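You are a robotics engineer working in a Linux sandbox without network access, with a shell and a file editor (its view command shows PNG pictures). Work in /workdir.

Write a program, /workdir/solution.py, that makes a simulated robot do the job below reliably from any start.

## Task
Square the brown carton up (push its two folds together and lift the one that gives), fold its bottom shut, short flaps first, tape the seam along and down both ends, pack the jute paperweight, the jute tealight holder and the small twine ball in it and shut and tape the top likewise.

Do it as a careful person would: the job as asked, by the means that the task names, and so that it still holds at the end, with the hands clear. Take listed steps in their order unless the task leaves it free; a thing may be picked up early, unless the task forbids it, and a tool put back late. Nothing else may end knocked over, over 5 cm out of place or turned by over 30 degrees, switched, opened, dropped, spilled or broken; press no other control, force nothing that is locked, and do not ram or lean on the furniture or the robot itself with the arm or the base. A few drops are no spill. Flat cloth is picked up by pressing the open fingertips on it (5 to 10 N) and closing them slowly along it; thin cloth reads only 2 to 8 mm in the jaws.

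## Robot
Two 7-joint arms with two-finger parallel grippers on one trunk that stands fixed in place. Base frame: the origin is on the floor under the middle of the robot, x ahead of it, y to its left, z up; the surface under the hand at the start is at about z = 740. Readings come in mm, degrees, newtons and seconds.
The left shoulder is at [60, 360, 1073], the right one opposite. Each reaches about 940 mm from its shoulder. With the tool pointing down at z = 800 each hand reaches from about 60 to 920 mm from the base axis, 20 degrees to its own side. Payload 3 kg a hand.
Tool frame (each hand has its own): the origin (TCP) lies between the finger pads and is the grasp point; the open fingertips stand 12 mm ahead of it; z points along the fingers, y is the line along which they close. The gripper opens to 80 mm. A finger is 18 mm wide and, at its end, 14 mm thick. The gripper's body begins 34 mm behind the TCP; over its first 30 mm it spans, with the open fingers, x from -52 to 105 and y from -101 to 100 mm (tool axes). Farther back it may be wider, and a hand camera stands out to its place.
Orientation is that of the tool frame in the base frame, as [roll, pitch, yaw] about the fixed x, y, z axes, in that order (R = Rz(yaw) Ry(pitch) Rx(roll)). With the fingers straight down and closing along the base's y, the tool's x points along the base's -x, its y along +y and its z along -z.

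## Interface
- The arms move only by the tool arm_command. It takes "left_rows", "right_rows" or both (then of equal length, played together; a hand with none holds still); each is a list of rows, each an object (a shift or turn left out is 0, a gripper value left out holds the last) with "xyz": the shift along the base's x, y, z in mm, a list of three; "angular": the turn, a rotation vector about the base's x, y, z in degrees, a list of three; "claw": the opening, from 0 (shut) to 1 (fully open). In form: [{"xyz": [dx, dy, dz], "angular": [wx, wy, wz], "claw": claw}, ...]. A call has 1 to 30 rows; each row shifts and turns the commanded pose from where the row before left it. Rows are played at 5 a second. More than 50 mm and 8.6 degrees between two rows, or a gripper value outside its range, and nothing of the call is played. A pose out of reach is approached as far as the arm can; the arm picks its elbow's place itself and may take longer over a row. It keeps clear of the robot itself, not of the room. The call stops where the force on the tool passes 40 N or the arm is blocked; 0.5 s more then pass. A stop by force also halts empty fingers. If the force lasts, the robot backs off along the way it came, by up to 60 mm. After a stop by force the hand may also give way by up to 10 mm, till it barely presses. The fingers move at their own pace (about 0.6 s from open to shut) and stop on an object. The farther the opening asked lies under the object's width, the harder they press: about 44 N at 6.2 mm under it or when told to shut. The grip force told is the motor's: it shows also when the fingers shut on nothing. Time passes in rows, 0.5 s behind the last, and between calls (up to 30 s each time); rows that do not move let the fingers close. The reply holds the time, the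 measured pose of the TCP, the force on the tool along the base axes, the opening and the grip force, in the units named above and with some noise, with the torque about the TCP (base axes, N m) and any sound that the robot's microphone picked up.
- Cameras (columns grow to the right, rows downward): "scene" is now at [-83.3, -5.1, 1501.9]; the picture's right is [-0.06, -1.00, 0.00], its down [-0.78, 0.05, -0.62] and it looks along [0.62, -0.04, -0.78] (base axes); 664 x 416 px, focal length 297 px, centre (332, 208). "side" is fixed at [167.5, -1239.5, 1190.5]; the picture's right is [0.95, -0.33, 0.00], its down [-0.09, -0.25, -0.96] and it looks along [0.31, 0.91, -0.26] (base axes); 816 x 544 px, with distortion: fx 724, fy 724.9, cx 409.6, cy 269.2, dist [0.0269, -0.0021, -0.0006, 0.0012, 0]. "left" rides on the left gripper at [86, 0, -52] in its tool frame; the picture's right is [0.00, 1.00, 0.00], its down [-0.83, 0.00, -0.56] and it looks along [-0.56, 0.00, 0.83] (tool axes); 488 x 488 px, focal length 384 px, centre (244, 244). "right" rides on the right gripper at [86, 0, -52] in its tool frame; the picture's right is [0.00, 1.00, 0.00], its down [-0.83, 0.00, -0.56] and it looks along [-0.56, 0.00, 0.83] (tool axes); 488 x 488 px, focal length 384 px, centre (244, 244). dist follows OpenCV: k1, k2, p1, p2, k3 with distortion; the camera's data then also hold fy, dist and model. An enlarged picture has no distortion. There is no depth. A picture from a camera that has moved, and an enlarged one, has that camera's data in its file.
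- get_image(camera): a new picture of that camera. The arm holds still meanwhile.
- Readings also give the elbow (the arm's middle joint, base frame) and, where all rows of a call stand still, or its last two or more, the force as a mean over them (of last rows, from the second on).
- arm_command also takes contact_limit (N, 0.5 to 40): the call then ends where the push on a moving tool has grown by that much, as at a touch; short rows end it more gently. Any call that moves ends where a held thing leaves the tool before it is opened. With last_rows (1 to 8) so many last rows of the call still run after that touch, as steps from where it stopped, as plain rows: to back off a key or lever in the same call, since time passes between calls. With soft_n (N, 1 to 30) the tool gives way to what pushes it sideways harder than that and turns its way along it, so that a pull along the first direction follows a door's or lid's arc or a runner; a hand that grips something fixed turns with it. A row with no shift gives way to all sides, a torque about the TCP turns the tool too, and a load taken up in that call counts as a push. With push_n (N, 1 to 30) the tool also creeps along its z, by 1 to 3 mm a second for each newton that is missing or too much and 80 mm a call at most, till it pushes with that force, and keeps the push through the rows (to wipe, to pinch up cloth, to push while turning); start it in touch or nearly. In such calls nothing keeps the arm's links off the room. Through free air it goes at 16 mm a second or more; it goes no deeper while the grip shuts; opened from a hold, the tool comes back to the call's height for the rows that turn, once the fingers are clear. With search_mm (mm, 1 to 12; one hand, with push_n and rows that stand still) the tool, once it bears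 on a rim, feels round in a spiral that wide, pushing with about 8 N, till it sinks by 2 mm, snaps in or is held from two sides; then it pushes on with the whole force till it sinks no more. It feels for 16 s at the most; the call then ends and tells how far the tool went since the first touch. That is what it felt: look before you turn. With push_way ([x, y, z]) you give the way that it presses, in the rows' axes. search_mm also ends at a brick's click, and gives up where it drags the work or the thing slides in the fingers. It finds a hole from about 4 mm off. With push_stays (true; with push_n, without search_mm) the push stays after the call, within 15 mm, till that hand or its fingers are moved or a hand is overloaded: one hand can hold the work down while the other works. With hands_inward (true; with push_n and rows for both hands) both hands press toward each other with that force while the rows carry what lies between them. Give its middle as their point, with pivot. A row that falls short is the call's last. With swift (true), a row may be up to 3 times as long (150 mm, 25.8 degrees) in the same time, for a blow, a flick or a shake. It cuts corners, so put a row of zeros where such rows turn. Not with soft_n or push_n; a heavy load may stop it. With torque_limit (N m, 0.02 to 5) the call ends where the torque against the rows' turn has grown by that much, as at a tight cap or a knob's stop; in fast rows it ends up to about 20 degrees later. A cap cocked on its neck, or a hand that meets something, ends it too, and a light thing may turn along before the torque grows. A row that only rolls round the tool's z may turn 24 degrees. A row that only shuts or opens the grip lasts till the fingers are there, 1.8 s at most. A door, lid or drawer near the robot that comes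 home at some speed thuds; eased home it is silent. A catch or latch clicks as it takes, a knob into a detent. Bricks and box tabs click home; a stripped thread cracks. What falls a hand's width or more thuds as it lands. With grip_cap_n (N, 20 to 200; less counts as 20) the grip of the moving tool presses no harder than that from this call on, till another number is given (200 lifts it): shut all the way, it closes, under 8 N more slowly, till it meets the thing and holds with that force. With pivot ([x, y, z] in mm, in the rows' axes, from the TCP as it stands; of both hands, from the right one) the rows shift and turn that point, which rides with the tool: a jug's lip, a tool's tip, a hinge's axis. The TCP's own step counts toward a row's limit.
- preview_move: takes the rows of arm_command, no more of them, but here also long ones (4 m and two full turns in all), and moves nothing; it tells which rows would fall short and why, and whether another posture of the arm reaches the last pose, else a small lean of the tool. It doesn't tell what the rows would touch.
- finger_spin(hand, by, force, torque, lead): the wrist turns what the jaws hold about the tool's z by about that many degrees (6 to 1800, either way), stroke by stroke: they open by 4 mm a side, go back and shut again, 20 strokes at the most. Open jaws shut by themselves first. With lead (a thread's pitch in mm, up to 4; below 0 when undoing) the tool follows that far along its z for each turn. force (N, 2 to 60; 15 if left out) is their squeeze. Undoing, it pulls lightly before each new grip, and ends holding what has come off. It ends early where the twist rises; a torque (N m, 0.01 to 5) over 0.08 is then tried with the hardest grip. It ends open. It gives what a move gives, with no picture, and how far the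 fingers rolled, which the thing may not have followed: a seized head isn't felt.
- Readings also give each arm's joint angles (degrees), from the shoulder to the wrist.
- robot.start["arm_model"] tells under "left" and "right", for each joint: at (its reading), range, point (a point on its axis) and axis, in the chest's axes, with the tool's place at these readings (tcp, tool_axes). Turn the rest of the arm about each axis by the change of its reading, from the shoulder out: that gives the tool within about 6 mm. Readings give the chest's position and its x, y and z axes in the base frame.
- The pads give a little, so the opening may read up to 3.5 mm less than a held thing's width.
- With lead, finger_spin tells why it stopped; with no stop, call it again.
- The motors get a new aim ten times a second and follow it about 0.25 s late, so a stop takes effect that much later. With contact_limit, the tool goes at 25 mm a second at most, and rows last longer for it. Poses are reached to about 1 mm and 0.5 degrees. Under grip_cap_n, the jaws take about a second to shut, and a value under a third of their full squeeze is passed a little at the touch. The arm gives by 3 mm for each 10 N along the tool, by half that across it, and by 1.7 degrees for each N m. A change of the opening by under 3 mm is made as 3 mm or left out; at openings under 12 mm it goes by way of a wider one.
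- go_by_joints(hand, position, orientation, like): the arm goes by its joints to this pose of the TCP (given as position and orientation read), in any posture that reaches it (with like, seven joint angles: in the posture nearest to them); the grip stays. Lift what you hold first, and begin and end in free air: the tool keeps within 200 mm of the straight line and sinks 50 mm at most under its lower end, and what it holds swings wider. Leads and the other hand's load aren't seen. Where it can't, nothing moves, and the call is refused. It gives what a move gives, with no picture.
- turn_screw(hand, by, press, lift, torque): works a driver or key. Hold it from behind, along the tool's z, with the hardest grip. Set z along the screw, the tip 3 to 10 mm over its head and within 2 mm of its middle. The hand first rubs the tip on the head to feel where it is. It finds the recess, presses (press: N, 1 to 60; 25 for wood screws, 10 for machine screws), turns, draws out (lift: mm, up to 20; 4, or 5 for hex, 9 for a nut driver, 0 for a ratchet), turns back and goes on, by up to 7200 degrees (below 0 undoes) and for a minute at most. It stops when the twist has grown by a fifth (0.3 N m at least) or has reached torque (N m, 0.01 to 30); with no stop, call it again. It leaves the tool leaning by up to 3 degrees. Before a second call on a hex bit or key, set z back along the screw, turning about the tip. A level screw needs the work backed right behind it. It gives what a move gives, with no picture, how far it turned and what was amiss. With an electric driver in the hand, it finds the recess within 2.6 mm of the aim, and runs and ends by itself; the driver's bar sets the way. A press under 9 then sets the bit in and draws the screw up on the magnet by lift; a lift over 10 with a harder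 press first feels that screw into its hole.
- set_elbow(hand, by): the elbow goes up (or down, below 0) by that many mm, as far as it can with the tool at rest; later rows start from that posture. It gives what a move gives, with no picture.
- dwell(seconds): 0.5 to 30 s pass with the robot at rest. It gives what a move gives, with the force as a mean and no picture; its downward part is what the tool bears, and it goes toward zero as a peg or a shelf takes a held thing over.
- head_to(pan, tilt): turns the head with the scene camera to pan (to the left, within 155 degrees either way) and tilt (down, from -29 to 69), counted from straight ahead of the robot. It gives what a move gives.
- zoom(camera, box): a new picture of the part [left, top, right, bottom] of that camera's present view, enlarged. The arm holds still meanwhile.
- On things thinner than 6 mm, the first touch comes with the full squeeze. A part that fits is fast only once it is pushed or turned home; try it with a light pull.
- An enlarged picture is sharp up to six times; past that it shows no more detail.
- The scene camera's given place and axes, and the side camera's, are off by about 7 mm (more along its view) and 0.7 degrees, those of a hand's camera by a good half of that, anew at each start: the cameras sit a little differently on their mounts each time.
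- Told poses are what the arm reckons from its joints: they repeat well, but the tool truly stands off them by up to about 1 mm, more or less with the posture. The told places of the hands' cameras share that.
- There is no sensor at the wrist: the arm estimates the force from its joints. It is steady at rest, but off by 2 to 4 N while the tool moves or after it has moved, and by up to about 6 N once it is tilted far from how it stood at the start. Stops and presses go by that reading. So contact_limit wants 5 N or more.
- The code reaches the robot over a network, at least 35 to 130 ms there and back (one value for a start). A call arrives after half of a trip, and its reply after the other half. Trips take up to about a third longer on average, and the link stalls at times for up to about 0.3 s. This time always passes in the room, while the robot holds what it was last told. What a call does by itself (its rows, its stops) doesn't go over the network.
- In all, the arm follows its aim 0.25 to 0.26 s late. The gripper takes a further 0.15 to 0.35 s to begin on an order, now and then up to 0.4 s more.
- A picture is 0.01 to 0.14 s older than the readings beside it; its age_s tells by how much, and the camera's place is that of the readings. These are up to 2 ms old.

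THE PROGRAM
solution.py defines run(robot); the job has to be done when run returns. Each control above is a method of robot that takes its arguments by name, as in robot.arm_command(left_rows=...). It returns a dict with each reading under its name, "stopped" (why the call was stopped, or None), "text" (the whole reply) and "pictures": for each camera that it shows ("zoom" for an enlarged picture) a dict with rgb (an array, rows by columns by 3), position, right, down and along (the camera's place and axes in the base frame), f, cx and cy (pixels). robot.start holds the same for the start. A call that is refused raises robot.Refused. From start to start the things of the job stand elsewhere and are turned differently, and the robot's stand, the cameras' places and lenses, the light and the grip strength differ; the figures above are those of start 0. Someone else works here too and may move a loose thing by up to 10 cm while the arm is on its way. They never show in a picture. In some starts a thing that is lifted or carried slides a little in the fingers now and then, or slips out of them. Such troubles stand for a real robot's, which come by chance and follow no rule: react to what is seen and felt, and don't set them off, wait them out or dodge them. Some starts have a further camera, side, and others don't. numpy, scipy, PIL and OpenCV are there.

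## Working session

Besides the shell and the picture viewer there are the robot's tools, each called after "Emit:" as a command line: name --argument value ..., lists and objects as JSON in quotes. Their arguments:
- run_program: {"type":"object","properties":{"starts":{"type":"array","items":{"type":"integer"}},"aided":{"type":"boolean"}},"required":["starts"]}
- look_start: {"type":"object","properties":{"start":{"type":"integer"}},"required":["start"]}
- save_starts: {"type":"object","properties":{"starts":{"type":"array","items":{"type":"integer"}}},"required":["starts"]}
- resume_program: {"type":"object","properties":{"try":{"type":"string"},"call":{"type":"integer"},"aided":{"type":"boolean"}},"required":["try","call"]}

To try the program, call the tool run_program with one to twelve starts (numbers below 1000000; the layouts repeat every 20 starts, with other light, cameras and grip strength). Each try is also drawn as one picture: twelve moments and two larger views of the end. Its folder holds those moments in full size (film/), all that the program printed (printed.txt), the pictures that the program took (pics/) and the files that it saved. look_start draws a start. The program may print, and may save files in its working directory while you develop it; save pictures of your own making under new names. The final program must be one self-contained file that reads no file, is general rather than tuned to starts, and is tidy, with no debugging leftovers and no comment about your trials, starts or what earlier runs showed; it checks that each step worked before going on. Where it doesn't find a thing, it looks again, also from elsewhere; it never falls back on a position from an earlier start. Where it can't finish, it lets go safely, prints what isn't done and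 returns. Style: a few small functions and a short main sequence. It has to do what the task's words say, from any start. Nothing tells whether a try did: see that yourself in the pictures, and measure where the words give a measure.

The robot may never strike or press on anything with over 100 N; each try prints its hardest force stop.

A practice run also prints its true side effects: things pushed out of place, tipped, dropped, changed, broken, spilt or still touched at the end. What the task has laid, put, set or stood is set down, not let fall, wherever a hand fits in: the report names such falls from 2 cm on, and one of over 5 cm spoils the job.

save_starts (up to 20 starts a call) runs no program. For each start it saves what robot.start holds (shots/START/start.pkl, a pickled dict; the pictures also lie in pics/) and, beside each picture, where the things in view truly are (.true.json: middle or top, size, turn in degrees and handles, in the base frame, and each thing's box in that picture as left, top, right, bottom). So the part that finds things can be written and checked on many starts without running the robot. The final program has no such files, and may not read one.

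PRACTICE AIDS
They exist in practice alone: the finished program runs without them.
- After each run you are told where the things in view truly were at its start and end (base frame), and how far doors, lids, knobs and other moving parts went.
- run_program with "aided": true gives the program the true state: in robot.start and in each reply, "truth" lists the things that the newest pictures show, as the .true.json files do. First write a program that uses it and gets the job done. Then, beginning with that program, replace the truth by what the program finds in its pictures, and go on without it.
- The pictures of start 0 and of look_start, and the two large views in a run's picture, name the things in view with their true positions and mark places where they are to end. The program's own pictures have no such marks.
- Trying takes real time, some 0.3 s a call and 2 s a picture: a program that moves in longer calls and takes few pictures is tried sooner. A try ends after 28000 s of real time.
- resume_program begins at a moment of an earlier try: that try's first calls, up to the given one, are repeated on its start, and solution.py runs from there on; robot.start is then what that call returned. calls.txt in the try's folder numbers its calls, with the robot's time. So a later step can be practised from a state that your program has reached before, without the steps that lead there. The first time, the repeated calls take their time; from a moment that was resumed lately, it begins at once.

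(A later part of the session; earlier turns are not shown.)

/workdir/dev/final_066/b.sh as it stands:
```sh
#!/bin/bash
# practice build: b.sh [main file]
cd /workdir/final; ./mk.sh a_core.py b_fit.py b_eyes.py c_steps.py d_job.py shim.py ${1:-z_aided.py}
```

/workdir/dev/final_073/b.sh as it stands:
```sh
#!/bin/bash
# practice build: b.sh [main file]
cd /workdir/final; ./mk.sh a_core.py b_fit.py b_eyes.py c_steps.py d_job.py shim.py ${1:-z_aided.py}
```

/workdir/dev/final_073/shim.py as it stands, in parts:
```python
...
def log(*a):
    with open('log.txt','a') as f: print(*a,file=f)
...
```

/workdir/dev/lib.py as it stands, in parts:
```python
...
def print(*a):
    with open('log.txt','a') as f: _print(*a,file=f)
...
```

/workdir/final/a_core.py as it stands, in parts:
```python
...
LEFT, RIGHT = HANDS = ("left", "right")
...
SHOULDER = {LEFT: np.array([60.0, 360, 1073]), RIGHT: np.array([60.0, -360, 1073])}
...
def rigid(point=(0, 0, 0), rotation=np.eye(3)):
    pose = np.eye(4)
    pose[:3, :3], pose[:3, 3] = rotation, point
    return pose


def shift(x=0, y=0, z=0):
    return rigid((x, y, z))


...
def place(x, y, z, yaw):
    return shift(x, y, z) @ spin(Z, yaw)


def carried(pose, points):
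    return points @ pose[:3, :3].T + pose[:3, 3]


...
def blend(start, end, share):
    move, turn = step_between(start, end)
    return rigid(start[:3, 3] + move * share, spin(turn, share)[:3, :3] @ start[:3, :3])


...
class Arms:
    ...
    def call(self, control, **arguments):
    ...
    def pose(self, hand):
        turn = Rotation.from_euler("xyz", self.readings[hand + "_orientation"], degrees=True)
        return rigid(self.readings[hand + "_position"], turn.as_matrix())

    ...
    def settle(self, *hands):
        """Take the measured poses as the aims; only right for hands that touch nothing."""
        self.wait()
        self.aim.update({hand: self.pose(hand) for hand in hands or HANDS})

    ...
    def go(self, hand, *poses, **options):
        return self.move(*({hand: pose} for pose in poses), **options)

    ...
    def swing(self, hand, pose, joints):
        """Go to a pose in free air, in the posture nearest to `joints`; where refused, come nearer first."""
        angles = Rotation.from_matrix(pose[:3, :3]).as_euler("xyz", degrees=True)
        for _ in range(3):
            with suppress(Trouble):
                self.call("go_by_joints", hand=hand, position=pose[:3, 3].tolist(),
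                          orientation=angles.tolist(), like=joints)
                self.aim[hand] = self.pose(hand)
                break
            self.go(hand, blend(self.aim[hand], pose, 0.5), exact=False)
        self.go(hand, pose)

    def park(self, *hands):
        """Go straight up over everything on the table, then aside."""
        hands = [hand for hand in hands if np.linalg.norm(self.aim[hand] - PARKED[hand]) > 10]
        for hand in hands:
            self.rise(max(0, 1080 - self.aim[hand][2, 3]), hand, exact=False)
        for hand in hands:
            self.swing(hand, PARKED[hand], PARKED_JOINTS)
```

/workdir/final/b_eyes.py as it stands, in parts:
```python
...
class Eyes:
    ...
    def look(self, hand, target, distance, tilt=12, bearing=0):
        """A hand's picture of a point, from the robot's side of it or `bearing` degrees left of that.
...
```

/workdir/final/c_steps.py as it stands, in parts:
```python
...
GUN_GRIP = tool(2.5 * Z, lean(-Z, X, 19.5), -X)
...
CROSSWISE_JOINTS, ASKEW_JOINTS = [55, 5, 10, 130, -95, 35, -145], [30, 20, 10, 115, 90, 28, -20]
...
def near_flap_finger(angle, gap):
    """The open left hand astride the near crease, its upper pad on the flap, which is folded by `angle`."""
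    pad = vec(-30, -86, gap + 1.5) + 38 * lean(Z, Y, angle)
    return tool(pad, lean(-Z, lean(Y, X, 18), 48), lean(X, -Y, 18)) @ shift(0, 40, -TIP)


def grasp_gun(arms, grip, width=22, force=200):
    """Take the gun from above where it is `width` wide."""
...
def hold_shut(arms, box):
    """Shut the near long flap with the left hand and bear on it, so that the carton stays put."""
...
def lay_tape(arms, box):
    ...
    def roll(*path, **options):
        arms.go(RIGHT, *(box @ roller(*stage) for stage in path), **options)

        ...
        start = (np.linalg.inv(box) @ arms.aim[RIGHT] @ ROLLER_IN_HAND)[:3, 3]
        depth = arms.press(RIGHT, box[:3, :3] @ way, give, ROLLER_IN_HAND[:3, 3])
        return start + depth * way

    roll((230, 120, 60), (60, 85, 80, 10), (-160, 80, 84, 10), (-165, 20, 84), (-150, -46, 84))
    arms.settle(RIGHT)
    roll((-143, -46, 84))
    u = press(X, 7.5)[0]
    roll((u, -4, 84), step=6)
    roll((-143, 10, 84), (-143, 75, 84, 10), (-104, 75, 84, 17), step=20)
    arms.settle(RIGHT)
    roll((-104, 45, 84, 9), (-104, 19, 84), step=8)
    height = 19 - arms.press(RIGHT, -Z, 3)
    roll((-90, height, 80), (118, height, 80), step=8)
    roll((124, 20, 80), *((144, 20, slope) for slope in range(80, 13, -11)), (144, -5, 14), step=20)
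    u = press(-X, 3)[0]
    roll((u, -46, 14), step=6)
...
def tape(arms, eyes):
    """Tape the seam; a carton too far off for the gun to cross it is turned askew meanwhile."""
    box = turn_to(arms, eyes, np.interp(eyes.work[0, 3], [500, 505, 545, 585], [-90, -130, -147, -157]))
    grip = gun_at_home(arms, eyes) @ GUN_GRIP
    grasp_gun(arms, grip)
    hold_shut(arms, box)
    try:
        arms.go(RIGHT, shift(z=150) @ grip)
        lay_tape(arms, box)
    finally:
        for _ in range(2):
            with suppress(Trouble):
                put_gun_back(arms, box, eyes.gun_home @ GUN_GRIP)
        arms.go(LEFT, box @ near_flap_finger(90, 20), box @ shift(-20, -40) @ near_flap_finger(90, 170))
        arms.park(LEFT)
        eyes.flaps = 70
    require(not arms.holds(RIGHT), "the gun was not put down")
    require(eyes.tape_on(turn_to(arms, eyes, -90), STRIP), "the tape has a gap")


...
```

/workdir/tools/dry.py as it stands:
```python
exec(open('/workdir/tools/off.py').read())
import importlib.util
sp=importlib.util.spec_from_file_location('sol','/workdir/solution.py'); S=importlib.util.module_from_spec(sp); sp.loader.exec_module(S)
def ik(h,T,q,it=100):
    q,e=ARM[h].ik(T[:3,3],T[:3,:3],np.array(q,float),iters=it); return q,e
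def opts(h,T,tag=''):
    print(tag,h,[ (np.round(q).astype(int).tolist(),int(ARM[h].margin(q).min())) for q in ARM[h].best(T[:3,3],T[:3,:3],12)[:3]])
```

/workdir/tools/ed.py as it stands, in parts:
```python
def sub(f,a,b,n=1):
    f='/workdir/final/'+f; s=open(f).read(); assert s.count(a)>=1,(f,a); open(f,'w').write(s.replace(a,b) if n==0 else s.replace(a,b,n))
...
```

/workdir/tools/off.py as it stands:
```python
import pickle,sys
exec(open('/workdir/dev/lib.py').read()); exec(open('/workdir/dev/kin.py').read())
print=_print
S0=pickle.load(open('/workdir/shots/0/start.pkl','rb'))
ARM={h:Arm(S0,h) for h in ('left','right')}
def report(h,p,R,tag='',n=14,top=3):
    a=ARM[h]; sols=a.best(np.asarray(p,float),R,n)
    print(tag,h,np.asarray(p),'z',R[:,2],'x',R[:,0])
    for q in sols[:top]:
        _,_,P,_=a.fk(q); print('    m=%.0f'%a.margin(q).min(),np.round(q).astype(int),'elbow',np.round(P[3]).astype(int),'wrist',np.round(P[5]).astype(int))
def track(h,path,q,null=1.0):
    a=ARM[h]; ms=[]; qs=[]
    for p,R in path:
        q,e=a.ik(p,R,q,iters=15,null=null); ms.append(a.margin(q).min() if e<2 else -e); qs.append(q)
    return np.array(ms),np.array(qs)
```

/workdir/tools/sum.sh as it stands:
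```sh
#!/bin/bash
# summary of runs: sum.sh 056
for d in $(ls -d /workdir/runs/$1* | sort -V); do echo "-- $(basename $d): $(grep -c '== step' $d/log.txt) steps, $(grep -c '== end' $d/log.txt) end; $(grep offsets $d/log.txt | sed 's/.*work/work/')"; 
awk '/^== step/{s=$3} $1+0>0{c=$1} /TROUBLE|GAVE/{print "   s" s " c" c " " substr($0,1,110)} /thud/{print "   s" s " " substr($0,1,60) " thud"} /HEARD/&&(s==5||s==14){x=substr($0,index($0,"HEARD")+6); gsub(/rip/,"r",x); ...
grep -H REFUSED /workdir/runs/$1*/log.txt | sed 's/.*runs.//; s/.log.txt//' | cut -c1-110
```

```bash
cd /workdir && grep -a -n "872\]" runs/074_start33/log.txt | head -2 | cut -c1-170; for r in runs/074_start*; do echo "== $r"; awk '/pressed/{n++; if(prev~/press:875/ && k%2==0){print "  " substr(prev,1,48), $2, "T",$6,$7,$8,$9; w=1}; if(prev~/press:875/)k++ ; next} w==1{print "      -> " substr($0,1,46), (index($0,"HEARD")?substr($0,index($0,"HEARD")):""); w=2; next} w==2{print "      -> " substr($0,1,46), (index($0,"HEARD")?substr($0,index($0,"HEARD")):""); w=0} {prev=$0}' $r/log.txt | sed 's/ arm / /; s/roll:870//; s/press:875//' | paste - - - | sed 's/  */ /g' | cut -c1-190; done
```

```text
213:179 set_square:675 arm L[450 -78 990] F[1 -2 0] w32.3 R[450 -322 989] F[1 0 -2] w32.3 | C[364 -200 872] y-90 t89
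214:180 set_square:676 arm L[450 -78 1088] F[0 -1 -2] w32.3 R[450 -321 1087] F[0 -1 -2] w32.3 | C[364 -200 872] y-90 t89
== runs/074_start28
 285 R[676 -128 1066] F[6 2 -2] w22 18.4 T [ -2 -72 25]	 -> 286 R[675 -128 1108] F[4 2 -4] w2 HEARD rip	 -> 287 R[661 -151 1187] F[0 0 -3] w2 
 563 R[740 -99 982] F[6 2 -4] w22.1 11.8 T [ 9 -56 43]	 -> 564 R[739 -100 1025] F[4 1 -4] w2 HEARD rip	 -> 565 R[720 -127 1103] F[1 0 -4] w2 
== runs/074_start29
 262 R[503 -60 1066] F[2 9 -3] w21. 20.6 T [64 -8 35] 	 -> 263 R[506 -60 1109] F[1 6 -3] w21 HEARD rip	 -> 264 R[523 -81 1187] F[1 3 -2] w21 
 629 R[506 -83 982] F[0 9 -2] w21.9 14.8 T [66 0 47] 	 -> 630 R[506 -83 1024] F[2 8 -5] w21 HEARD rip	 -> 631 R[523 -110 1103] F[1 3 -2] w2 
== runs/074_start30
 285 R[636 -108 1066] F[3 3 -4] w22 17.4 T [ 63 -100 -21]	 -> 286 R[635 -108 1107] F[5 3 -3] w2 HEARD rip	 -> 287 R[627 -134 1186] F[0 1 -5] w2 
 560 R[680 -75 984] F[2 6 -3] w22.0 13.3 T [ 36 -64 15]	 -> 561 R[680 -77 1024] F[2 5 -5] w22 HEARD rip	 -> 562 R[667 -106 1102] F[-1 2 -5] w 
== runs/074_start31
 241 R[392 -22 1066] F[-3 6 -4] w22 17.7 T [65 2 16] 	 -> 242 R[391 -22 1108] F[-1 4 -5] w2 HEARD rip	 -> 243 R[408 -46 1186] F[-2 1 -3] w2 
 498 R[388 -51 983] F[-1 7 -6] w22. 16.1 T [75 9 31] 	 -> 499 R[388 -51 1024] F[-1 6 -6] w2 HEARD rip	 -> 500 R[405 -75 1103] F[-2 1 -4] w2 
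== runs/074_start33
 265 R[449 -69 1065] F[-1 4 -8] w22 22.8 T [65 36 -5] 	 -> 266 R[452 -69 1108] F[-2 1 -8] w2 HEARD rip	 -> 267 R[468 -86 1187] F[0 -1 -7] w2 HEARD snap
 363 R[450 -62 1065] F[-1 3 -6] w22 16.6 T [ 66 43 -15]	 -> 364 R[450 -63 1107] F[-2 2 -9] w2 HEARD rip	 -> 365 R[467 -86 1187] F[-1 -1 -6] w HEARD snap
 459 R[448 -64 1065] F[-2 3 -8] w22 17.6 T [59 51 -3] 	 -> 460 R[448 -65 1108] F[-2 2 -8] w2 HEARD rip	 -> 461 R[466 -87 1186] F[-2 -2 -7] w 
 704 R[454 -79 982] F[-2 3 -7] w22. 15.3 T [ 61 26 -12]	 -> 705 R[455 -80 1024] F[-1 0 -9] w2 HEARD rip	 -> 706 R[472 -104 1103] F[-2 -1 -7] 
== runs/074_start35
 237 R[387 -32 1066] F[2 2 -4] w22. 17.1 T [85 -1 6] 	 -> 238 R[388 -32 1108] F[1 1 -6] w22 HEARD rip	 -> 239 R[404 -56 1187] F[0 -2 -5] w2 
 483 R[386 -52 982] F[0 2 -6] w22.4 17.8 T [62 30 22] 	 -> 484 R[385 -52 1024] F[2 0 -6] w22 HEARD rip	 -> 485 R[403 -74 1103] F[0 -2 -5] w2 
== runs/074_start36
 285 R[390 -32 1066] F[3 5 -4] w22. 18.6 T [87 27 -4] 	 -> 286 R[390 -33 1108] F[2 7 -4] w22 HEARD rip	 -> 287 R[407 -53 1186] F[1 3 -4] w21 
 526 R[387 -49 982] F[1 5 -6] w22.4 16.6 T [ 69 37 -20]	 -> 527 R[388 -50 1024] F[2 6 -6] w22 HEARD rip	 -> 528 R[406 -72 1103] F[1 2 -6] w21 
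== runs/074_start37
 239 R[455 -65 1065] F[2 4 -7] w22. 21.7 T [ 68 -2 -22]	 -> 240 R[456 -65 1108] F[2 3 -5] w22 HEARD rip	 -> 241 R[472 -84 1187] F[3 -1 -7] w2 
 508 R[448 -78 982] F[2 3 -5] w22.1 13.9 T [ 73 -1 -12]	 -> 509 R[449 -79 1024] F[4 2 -5] w22 HEARD rip	 -> 510 R[466 -105 1103] F[3 -1 -6] w 
== runs/074_start44
 329 R[462 -66 1066] F[2 10 -3] w22 19.5 T [106 -9 62] 	 -> 330 R[463 -68 1108] F[3 8 -4] w22 HEARD rip	 -> 331 R[480 -89 1187] F[2 3 -3] w21 
 569 R[461 -74 983] F[2 8 -4] w21.9 11.8 T [80 12 80] 	 -> 570 R[461 -74 1025] F[2 7 -4] w21 HEARD rip	 -> 571 R[478 -103 1104] F[2 3 -4] w2 
== runs/074_start46
 308 R[392 -130 1066] F[2 3 -7] w21 20.0 T [100 55 17] 	 -> 309 R[391 -129 1108] F[3 2 -6] w2 HEARD rip	 -> 310 R[408 -151 1187] F[4 -1 -4] w 
== runs/074_start54
 238 R[398 -33 1065] F[-1 7 -3] w22 16.3 T [62 14 3] 	 -> 239 R[397 -34 1107] F[0 6 -4] w22 HEARD rip	 -> 240 R[414 -58 1186] F[0 1 -3] w22 
 473 R[404 -50 982] F[-1 7 -2] w22. 14.5 T [ 50 6 -12]	 -> 474 R[403 -50 1024] F[-1 7 -4] w2 HEARD rip	 -> 475 R[421 -79 1103] F[-1 2 -2] w2 
== runs/074_start58
 261 R[389 -78 1066] F[1 4 -4] w22. 16.5 T [ 91 -33 -43]	 -> 262 R[388 -78 1108] F[2 1 -5] w22 HEARD rip	 -> 263 R[406 -102 1186] F[2 -2 -4] w 
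 506 R[390 -98 982] F[3 5 -2] w22.2 18.4 T [ 81 -18 -2]	 -> 507 R[390 -98 1024] F[2 2 -5] w22 HEARD rip	 -> 508 R[406 -121 1103] F[1 -1 -3] w 
```

```bash
cd /workdir && grep "^29[1-7] " runs/074_start46/joints.txt | cut -c1-70; cat > /tmp/t1.py <<'E'
exec(open('/workdir/tools/dry.py').read())
for (x,y) in ((385,-190),(385,-240),(385,-270),(389,-287),(385,-310),(450,-220),(500,-230)):
  for z in (927,843.5):
    box=S.place(x,y,z,-89)
    for g in (170,0):
        T=box@S.near_flap_finger(48 if g else 90,g)
        q,e=ik('left',T,S.CROSSWISE_JOINTS,200)
        print(x,y,z,g,T[:3,3].round(),np.round(q).astype(int),np.round(e,1), 'P %.0f'%np.linalg.norm(S.carried(T,S.WRIST)-S.SHOULDER['left']))
E
python3 /tmp/t1.py; grep -H "offsets" runs/0[6-7]*/log.txt | sed 's/.*runs.//; s/.log.txt.*work/ /' | awk '{print $1,$2,$3,$4,$5}' | grep -E "start(6|26|46) "
```

```text
291 [35.8, 6.7, 40.9, 116.4, -64.3, 49.9, -171.2] [-20.2, 25.2, -4.0, 
292 [35.6, 6.3, 40.8, 116.6, -64.2, 49.3, -171.6] [-20.2, 25.2, -4.0, 
293 [41.7, 19.1, 34.7, 119.0, -82.3, 48.3, -153.3] [-20.1, 25.3, -4.0,
294 [41.7, 19.1, 34.7, 119.0, -82.2, 48.4, -153.4] [-20.2, 25.2, -4.0,
295 [44.1, 27.1, 31.5, 117.2, -90.9, 49.6, -145.4] [-20.2, 25.3, -4.0,
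296 [44.2, 27.4, 31.4, 117.2, -91.4, 49.6, -145.0] [-20.1, 25.3, -4.0,
297 [44.4, 27.5, 31.3, 117.2, -91.8, 49.8, -144.6] [-20.2, 25.3, -4.0,
385 -190 927 170 [ 293. -151. 1102.] [  70   -8    3  132  -62   44 -172] 0.0 P 502
385 -190 927 0 [ 302. -150.  907.] [  51   15   20  132  -92   40 -139] 0.0 P 476
385 -190 843.5 170 [ 293. -151. 1019.] [  52    0   20  134  -73   39 -158] 0.0 P 481
385 -190 843.5 0 [ 302. -150.  823.] [  59   26   11  128 -102   41 -127] 0.0 P 488
385 -240 927 170 [ 293. -201. 1102.] [  53    0   22  123  -61   46 -172] 0.0 P 549
385 -240 927 0 [ 302. -200.  907.] [  53   21   20  123  -89   43 -143] 0.0 P 525
385 -240 843.5 170 [ 293. -201. 1019.] [  46    8   28  125  -73   44 -159] 0.0 P 529
385 -240 843.5 0 [ 302. -200.  823.] [  61   31   12  119  -97   42 -133] 0.0 P 536
385 -270 927 170 [ 293. -231. 1102.] [  43    6   33  116  -63   50 -171] 0.0 P 577
385 -270 927 0 [ 302. -230.  907.] [  55   25   20  117  -87   45 -146] 0.0 P 554
385 -270 843.5 170 [ 293. -231. 1019.] [  46   13   31  119  -74   48 -159] 0.0 P 559
385 -270 843.5 0 [ 302. -230.  823.] [  63   35   12  114  -94   43 -136] 0.0 P 565
389 -287 927 170 [ 297. -248. 1102.] [  40   10   39  113  -65   52 -171] 0.0 P 594
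389 -287 927 0 [ 306. -247.  907.] [  56   27   19  114  -86   46 -147] 0.0 P 572
389 -287 843.5 170 [ 297. -248. 1019.] [  46   16   32  115  -75   50 -160] 0.0 P 576
389 -287 843.5 0 [ 306. -247.  823.] [  63   37   11  110  -92   43 -138] 0.0 P 582
385 -310 927 170 [ 293. -271. 1102.] [  39   15   42  108  -68   56 -170] 0.0 P 615
385 -310 927 0 [ 302. -270.  907.] [  58   30   19  109  -84   47 -149] 0.0 P 594
385 -310 843.5 170 [ 293. -271. 1019.] [  47   20   32  110  -75   52 -161] 0.0 P 598
385 -310 843.5 0 [ 302. -270.  823.] [  65   39   11  106  -90   44 -141] 0.0 P 603
450 -220 927 170 [ 358. -181. 1102.] [  48    0   18  123  -63   40 -176] 0.0 P 544
450 -220 927 0 [ 367. -180.  907.] [  49   21   16  122  -93   38 -145] 0.0 P 521
450 -220 843.5 170 [ 358. -181. 1019.] [  41    8   25  125  -77   38 -162] 0.0 P 525
450 -220 843.5 0 [ 367. -180.  823.] [  57   32    8  118 -102   37 -133] 0.0 P 532
500 -230 927 170 [ 408. -191. 1102.] [  30    6   33  117  -66   39 -178] 0.0 P 569
500 -230 927 0 [ 417. -190.  907.] [  47   26   14  116  -94   35 -149] 0.0 P 548
500 -230 843.5 170 [ 408. -191. 1019.] [  35   14   28  119  -79   37 -165] 0.0 P 550
500 -230 843.5 0 [ 417. -190.  823.] [  54   35    7  112 -102   34 -137] 0.0 P 559
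061_start6 [ 385. -270.7] flat
063_start6 [ 385. -270.8] flat
064_start6 [ 385. -270.9] flat
071_start26 [ 385. -270.3] flat
074_start46 [ 385. -270.2] flat
```

```bash
cd /workdir && python3 - <<'E'
exec(open('tools/ed.py').read())
sub('a_core.py','''        for _ in range(3):
            with suppress(Trouble):
                self.call("go_by_joints"''','''        for turned in (0, 0, 0.5, 0.5):
            with suppress(Trouble):
                self.call("go_by_joints"''')
sub('a_core.py','''            self.go(hand, blend(self.aim[hand], pose, 0.5), exact=False)
''','''            nearer = np.maximum(blend(self.aim[hand], pose, 0.5)[:3, 3], (450, -np.inf, 1080))
            self.go(hand, rigid(nearer, blend(self.aim[hand], pose, turned)[:3, :3]), exact=False)
''')
sub('c_steps.py','roll((u, -4, 84), step=6)','roll((u + 3.5, -4, 84), step=6)')
E
cat tools/res.sh; tools/res.sh 074_start46 509 'rest(arms,eyes,14,16)'
```

```text
#!/bin/bash
# res.sh RUN CALL [body file]: builds a main that resumes with eyes_CALL.pkl; body defaults to rest(arms,eyes,$STEP,$END)
cd /workdir; python3 - "$@" <<'P'
import sys,os
run,call,body=sys.argv[1:4]
b=open(f'runs/{run}/eyes_{call}.pkl','rb').read()
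body=open(body).read() if os.path.exists(body) else '    '+body+'\n'
open('final/z_res.py','w').write(f'\n\ndef run(robot):\n    arms,eyes=resumed(robot,{b!r})\n'+body)
P
final/b.sh z_res.py
```

Emit:
resume_program --try "074_start46" --call 509 --aided true

```text
start 46: the program ran to its end; ended at 1126 s after 118 calls; force stops 1, the hardest at 50 N; side effects: none; picture: runs/075_start46/film.png
truly, at the start (base frame, mm): jute paperweight middle [419.0, 121.0, 765.0], turned -8.0 degrees; brown carton inside top [364.0, -214.0, 828.0], turned -67.0 degrees; jute tealight holder middle [405.0, 22.0, 769.0], turned -8.0 degrees; small twine ball middle [433.0, 220.0, 770.0], turned -8.0 degrees; brown carton back wall middle [473.0, -352.0, 752.0], turned to 178.0 degrees (shut 90.0, open 0.0); brown carton right wall middle [487.0, -384.0, 745.0], turned to 2.0 degrees (shut 90.0, open 0.0); brown carton back bottom flap middle [386.0, -389.0, 752.0], turned to 0.0 degrees (shut 90.0, open 0.0); brown carton right bottom flap middle [404.0, -420.0, 745.0], turned to -0.0 degrees (shut 90.0, open 0.0); brown carton back top flap middle [559.0, -314.0, 752.0], turned to 0.0 degrees (shut 90.0, open 0.0); brown carton right top flap middle [569.0, -348.0, 745.0], turned to -0.0 degrees (shut 90.0, open 0.0); carton leaflet middle [771.0, -119.0, 873.0], turned -87.0 degrees; red tape gun middle [511.0, -570.0, 769.0], turned 11.0 degrees; project board middle [419.0, 121.0, 744.0], turned -8.0 degrees; brown carton front bottom flap middle [319.0, -233.0, 742.0], turned to 0.0 degrees (shut 90.0, open 0.0); brown carton left wall middle [391.0, -164.0, 749.0], turned to 2.0 degrees (shut 90.0, open 0.0); brown carton front top flap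 middle [491.0, -159.0, 742.0], turned to 0.0 degrees (shut 90.0, open 0.0)
truly, at the end (base frame, mm): brown carton middle [476.0, -284.0, 792.0], turned -89.0 degrees; jute paperweight middle [407.0, -195.0, 764.0], turned 3.0 degrees; brown carton inside top [389.0, -286.0, 748.0], turned -89.0 degrees; jute tealight holder middle [416.0, -363.0, 767.0], turned 29.0 degrees; small twine ball middle [408.0, -290.0, 764.0], turned 29.0 degrees; brown carton right top flap middle [390.0, -368.0, 840.0], turned to 88.7 degrees (shut 90.0, open 0.0); brown carton right wall middle [392.0, -411.0, 792.0], turned to 88.3 degrees (shut 90.0, open 0.0); red tape gun middle [513.0, -576.0, 769.0], turned 12.0 degrees; brown carton back top flap middle [336.0, -293.0, 870.0], turned to 51.5 degrees (shut 90.0, open 0.0); brown carton front top flap middle [443.0, -285.0, 870.0], turned to 50.9 degrees (shut 90.0, open 0.0); brown carton right bottom flap middle [390.0, -368.0, 745.0], turned to 89.7 degrees (shut 90.0, open 0.0); brown carton back wall middle [303.0, -293.0, 792.0], turned to 91.7 degrees (shut 90.0, open 0.0); lining kit tray middle [610.0, 658.0, 758.0], turned -90.0 degrees
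truly, parts that move: brown carton back wall turns from 90 (shut) to 0 (open) degrees: 178 at the start, 50.2 to 178 on the way, 91.7 at the end; brown carton right wall turns from 90 (shut) to 0 (open) degrees: 2 at the start, 2 to 129.8 on the way, 88.3 at the end; brown carton back bottom flap turns from 90 (shut) to 0 (open) degrees: 0 at the start, -0.4 to 90.2 on the way, 90 at the end; brown carton right bottom flap turns from 90 (shut) to 0 (open) degrees: -0 at the start, -0.3 to 124 on the way, 89.7 at the end; brown carton back top flap turns from 90 (shut) to 0 (open) degrees: 0 at the start, -7.8 to 87.9 on the way, 51.5 at the end; brown carton right top flap turns from 90 (shut) to 0 (open) degrees: -0 at the start, -2.3 to 125.4 on the way, 88.7 at the end; brown carton front bottom flap turns from 90 (shut) to 0 (open) degrees: 0 at the start, 0 to 90.3 on the way, 90 at the end; brown carton left wall turns from 90 (shut) to 0 (open) degrees: 2 at the start, 2 to 129.8 on the way, 88.3 at the end
Trouble: the left hand fell short.
Trouble: the left hand fell short.
Trouble: the left hand fell short.
GAVE UP 14
```

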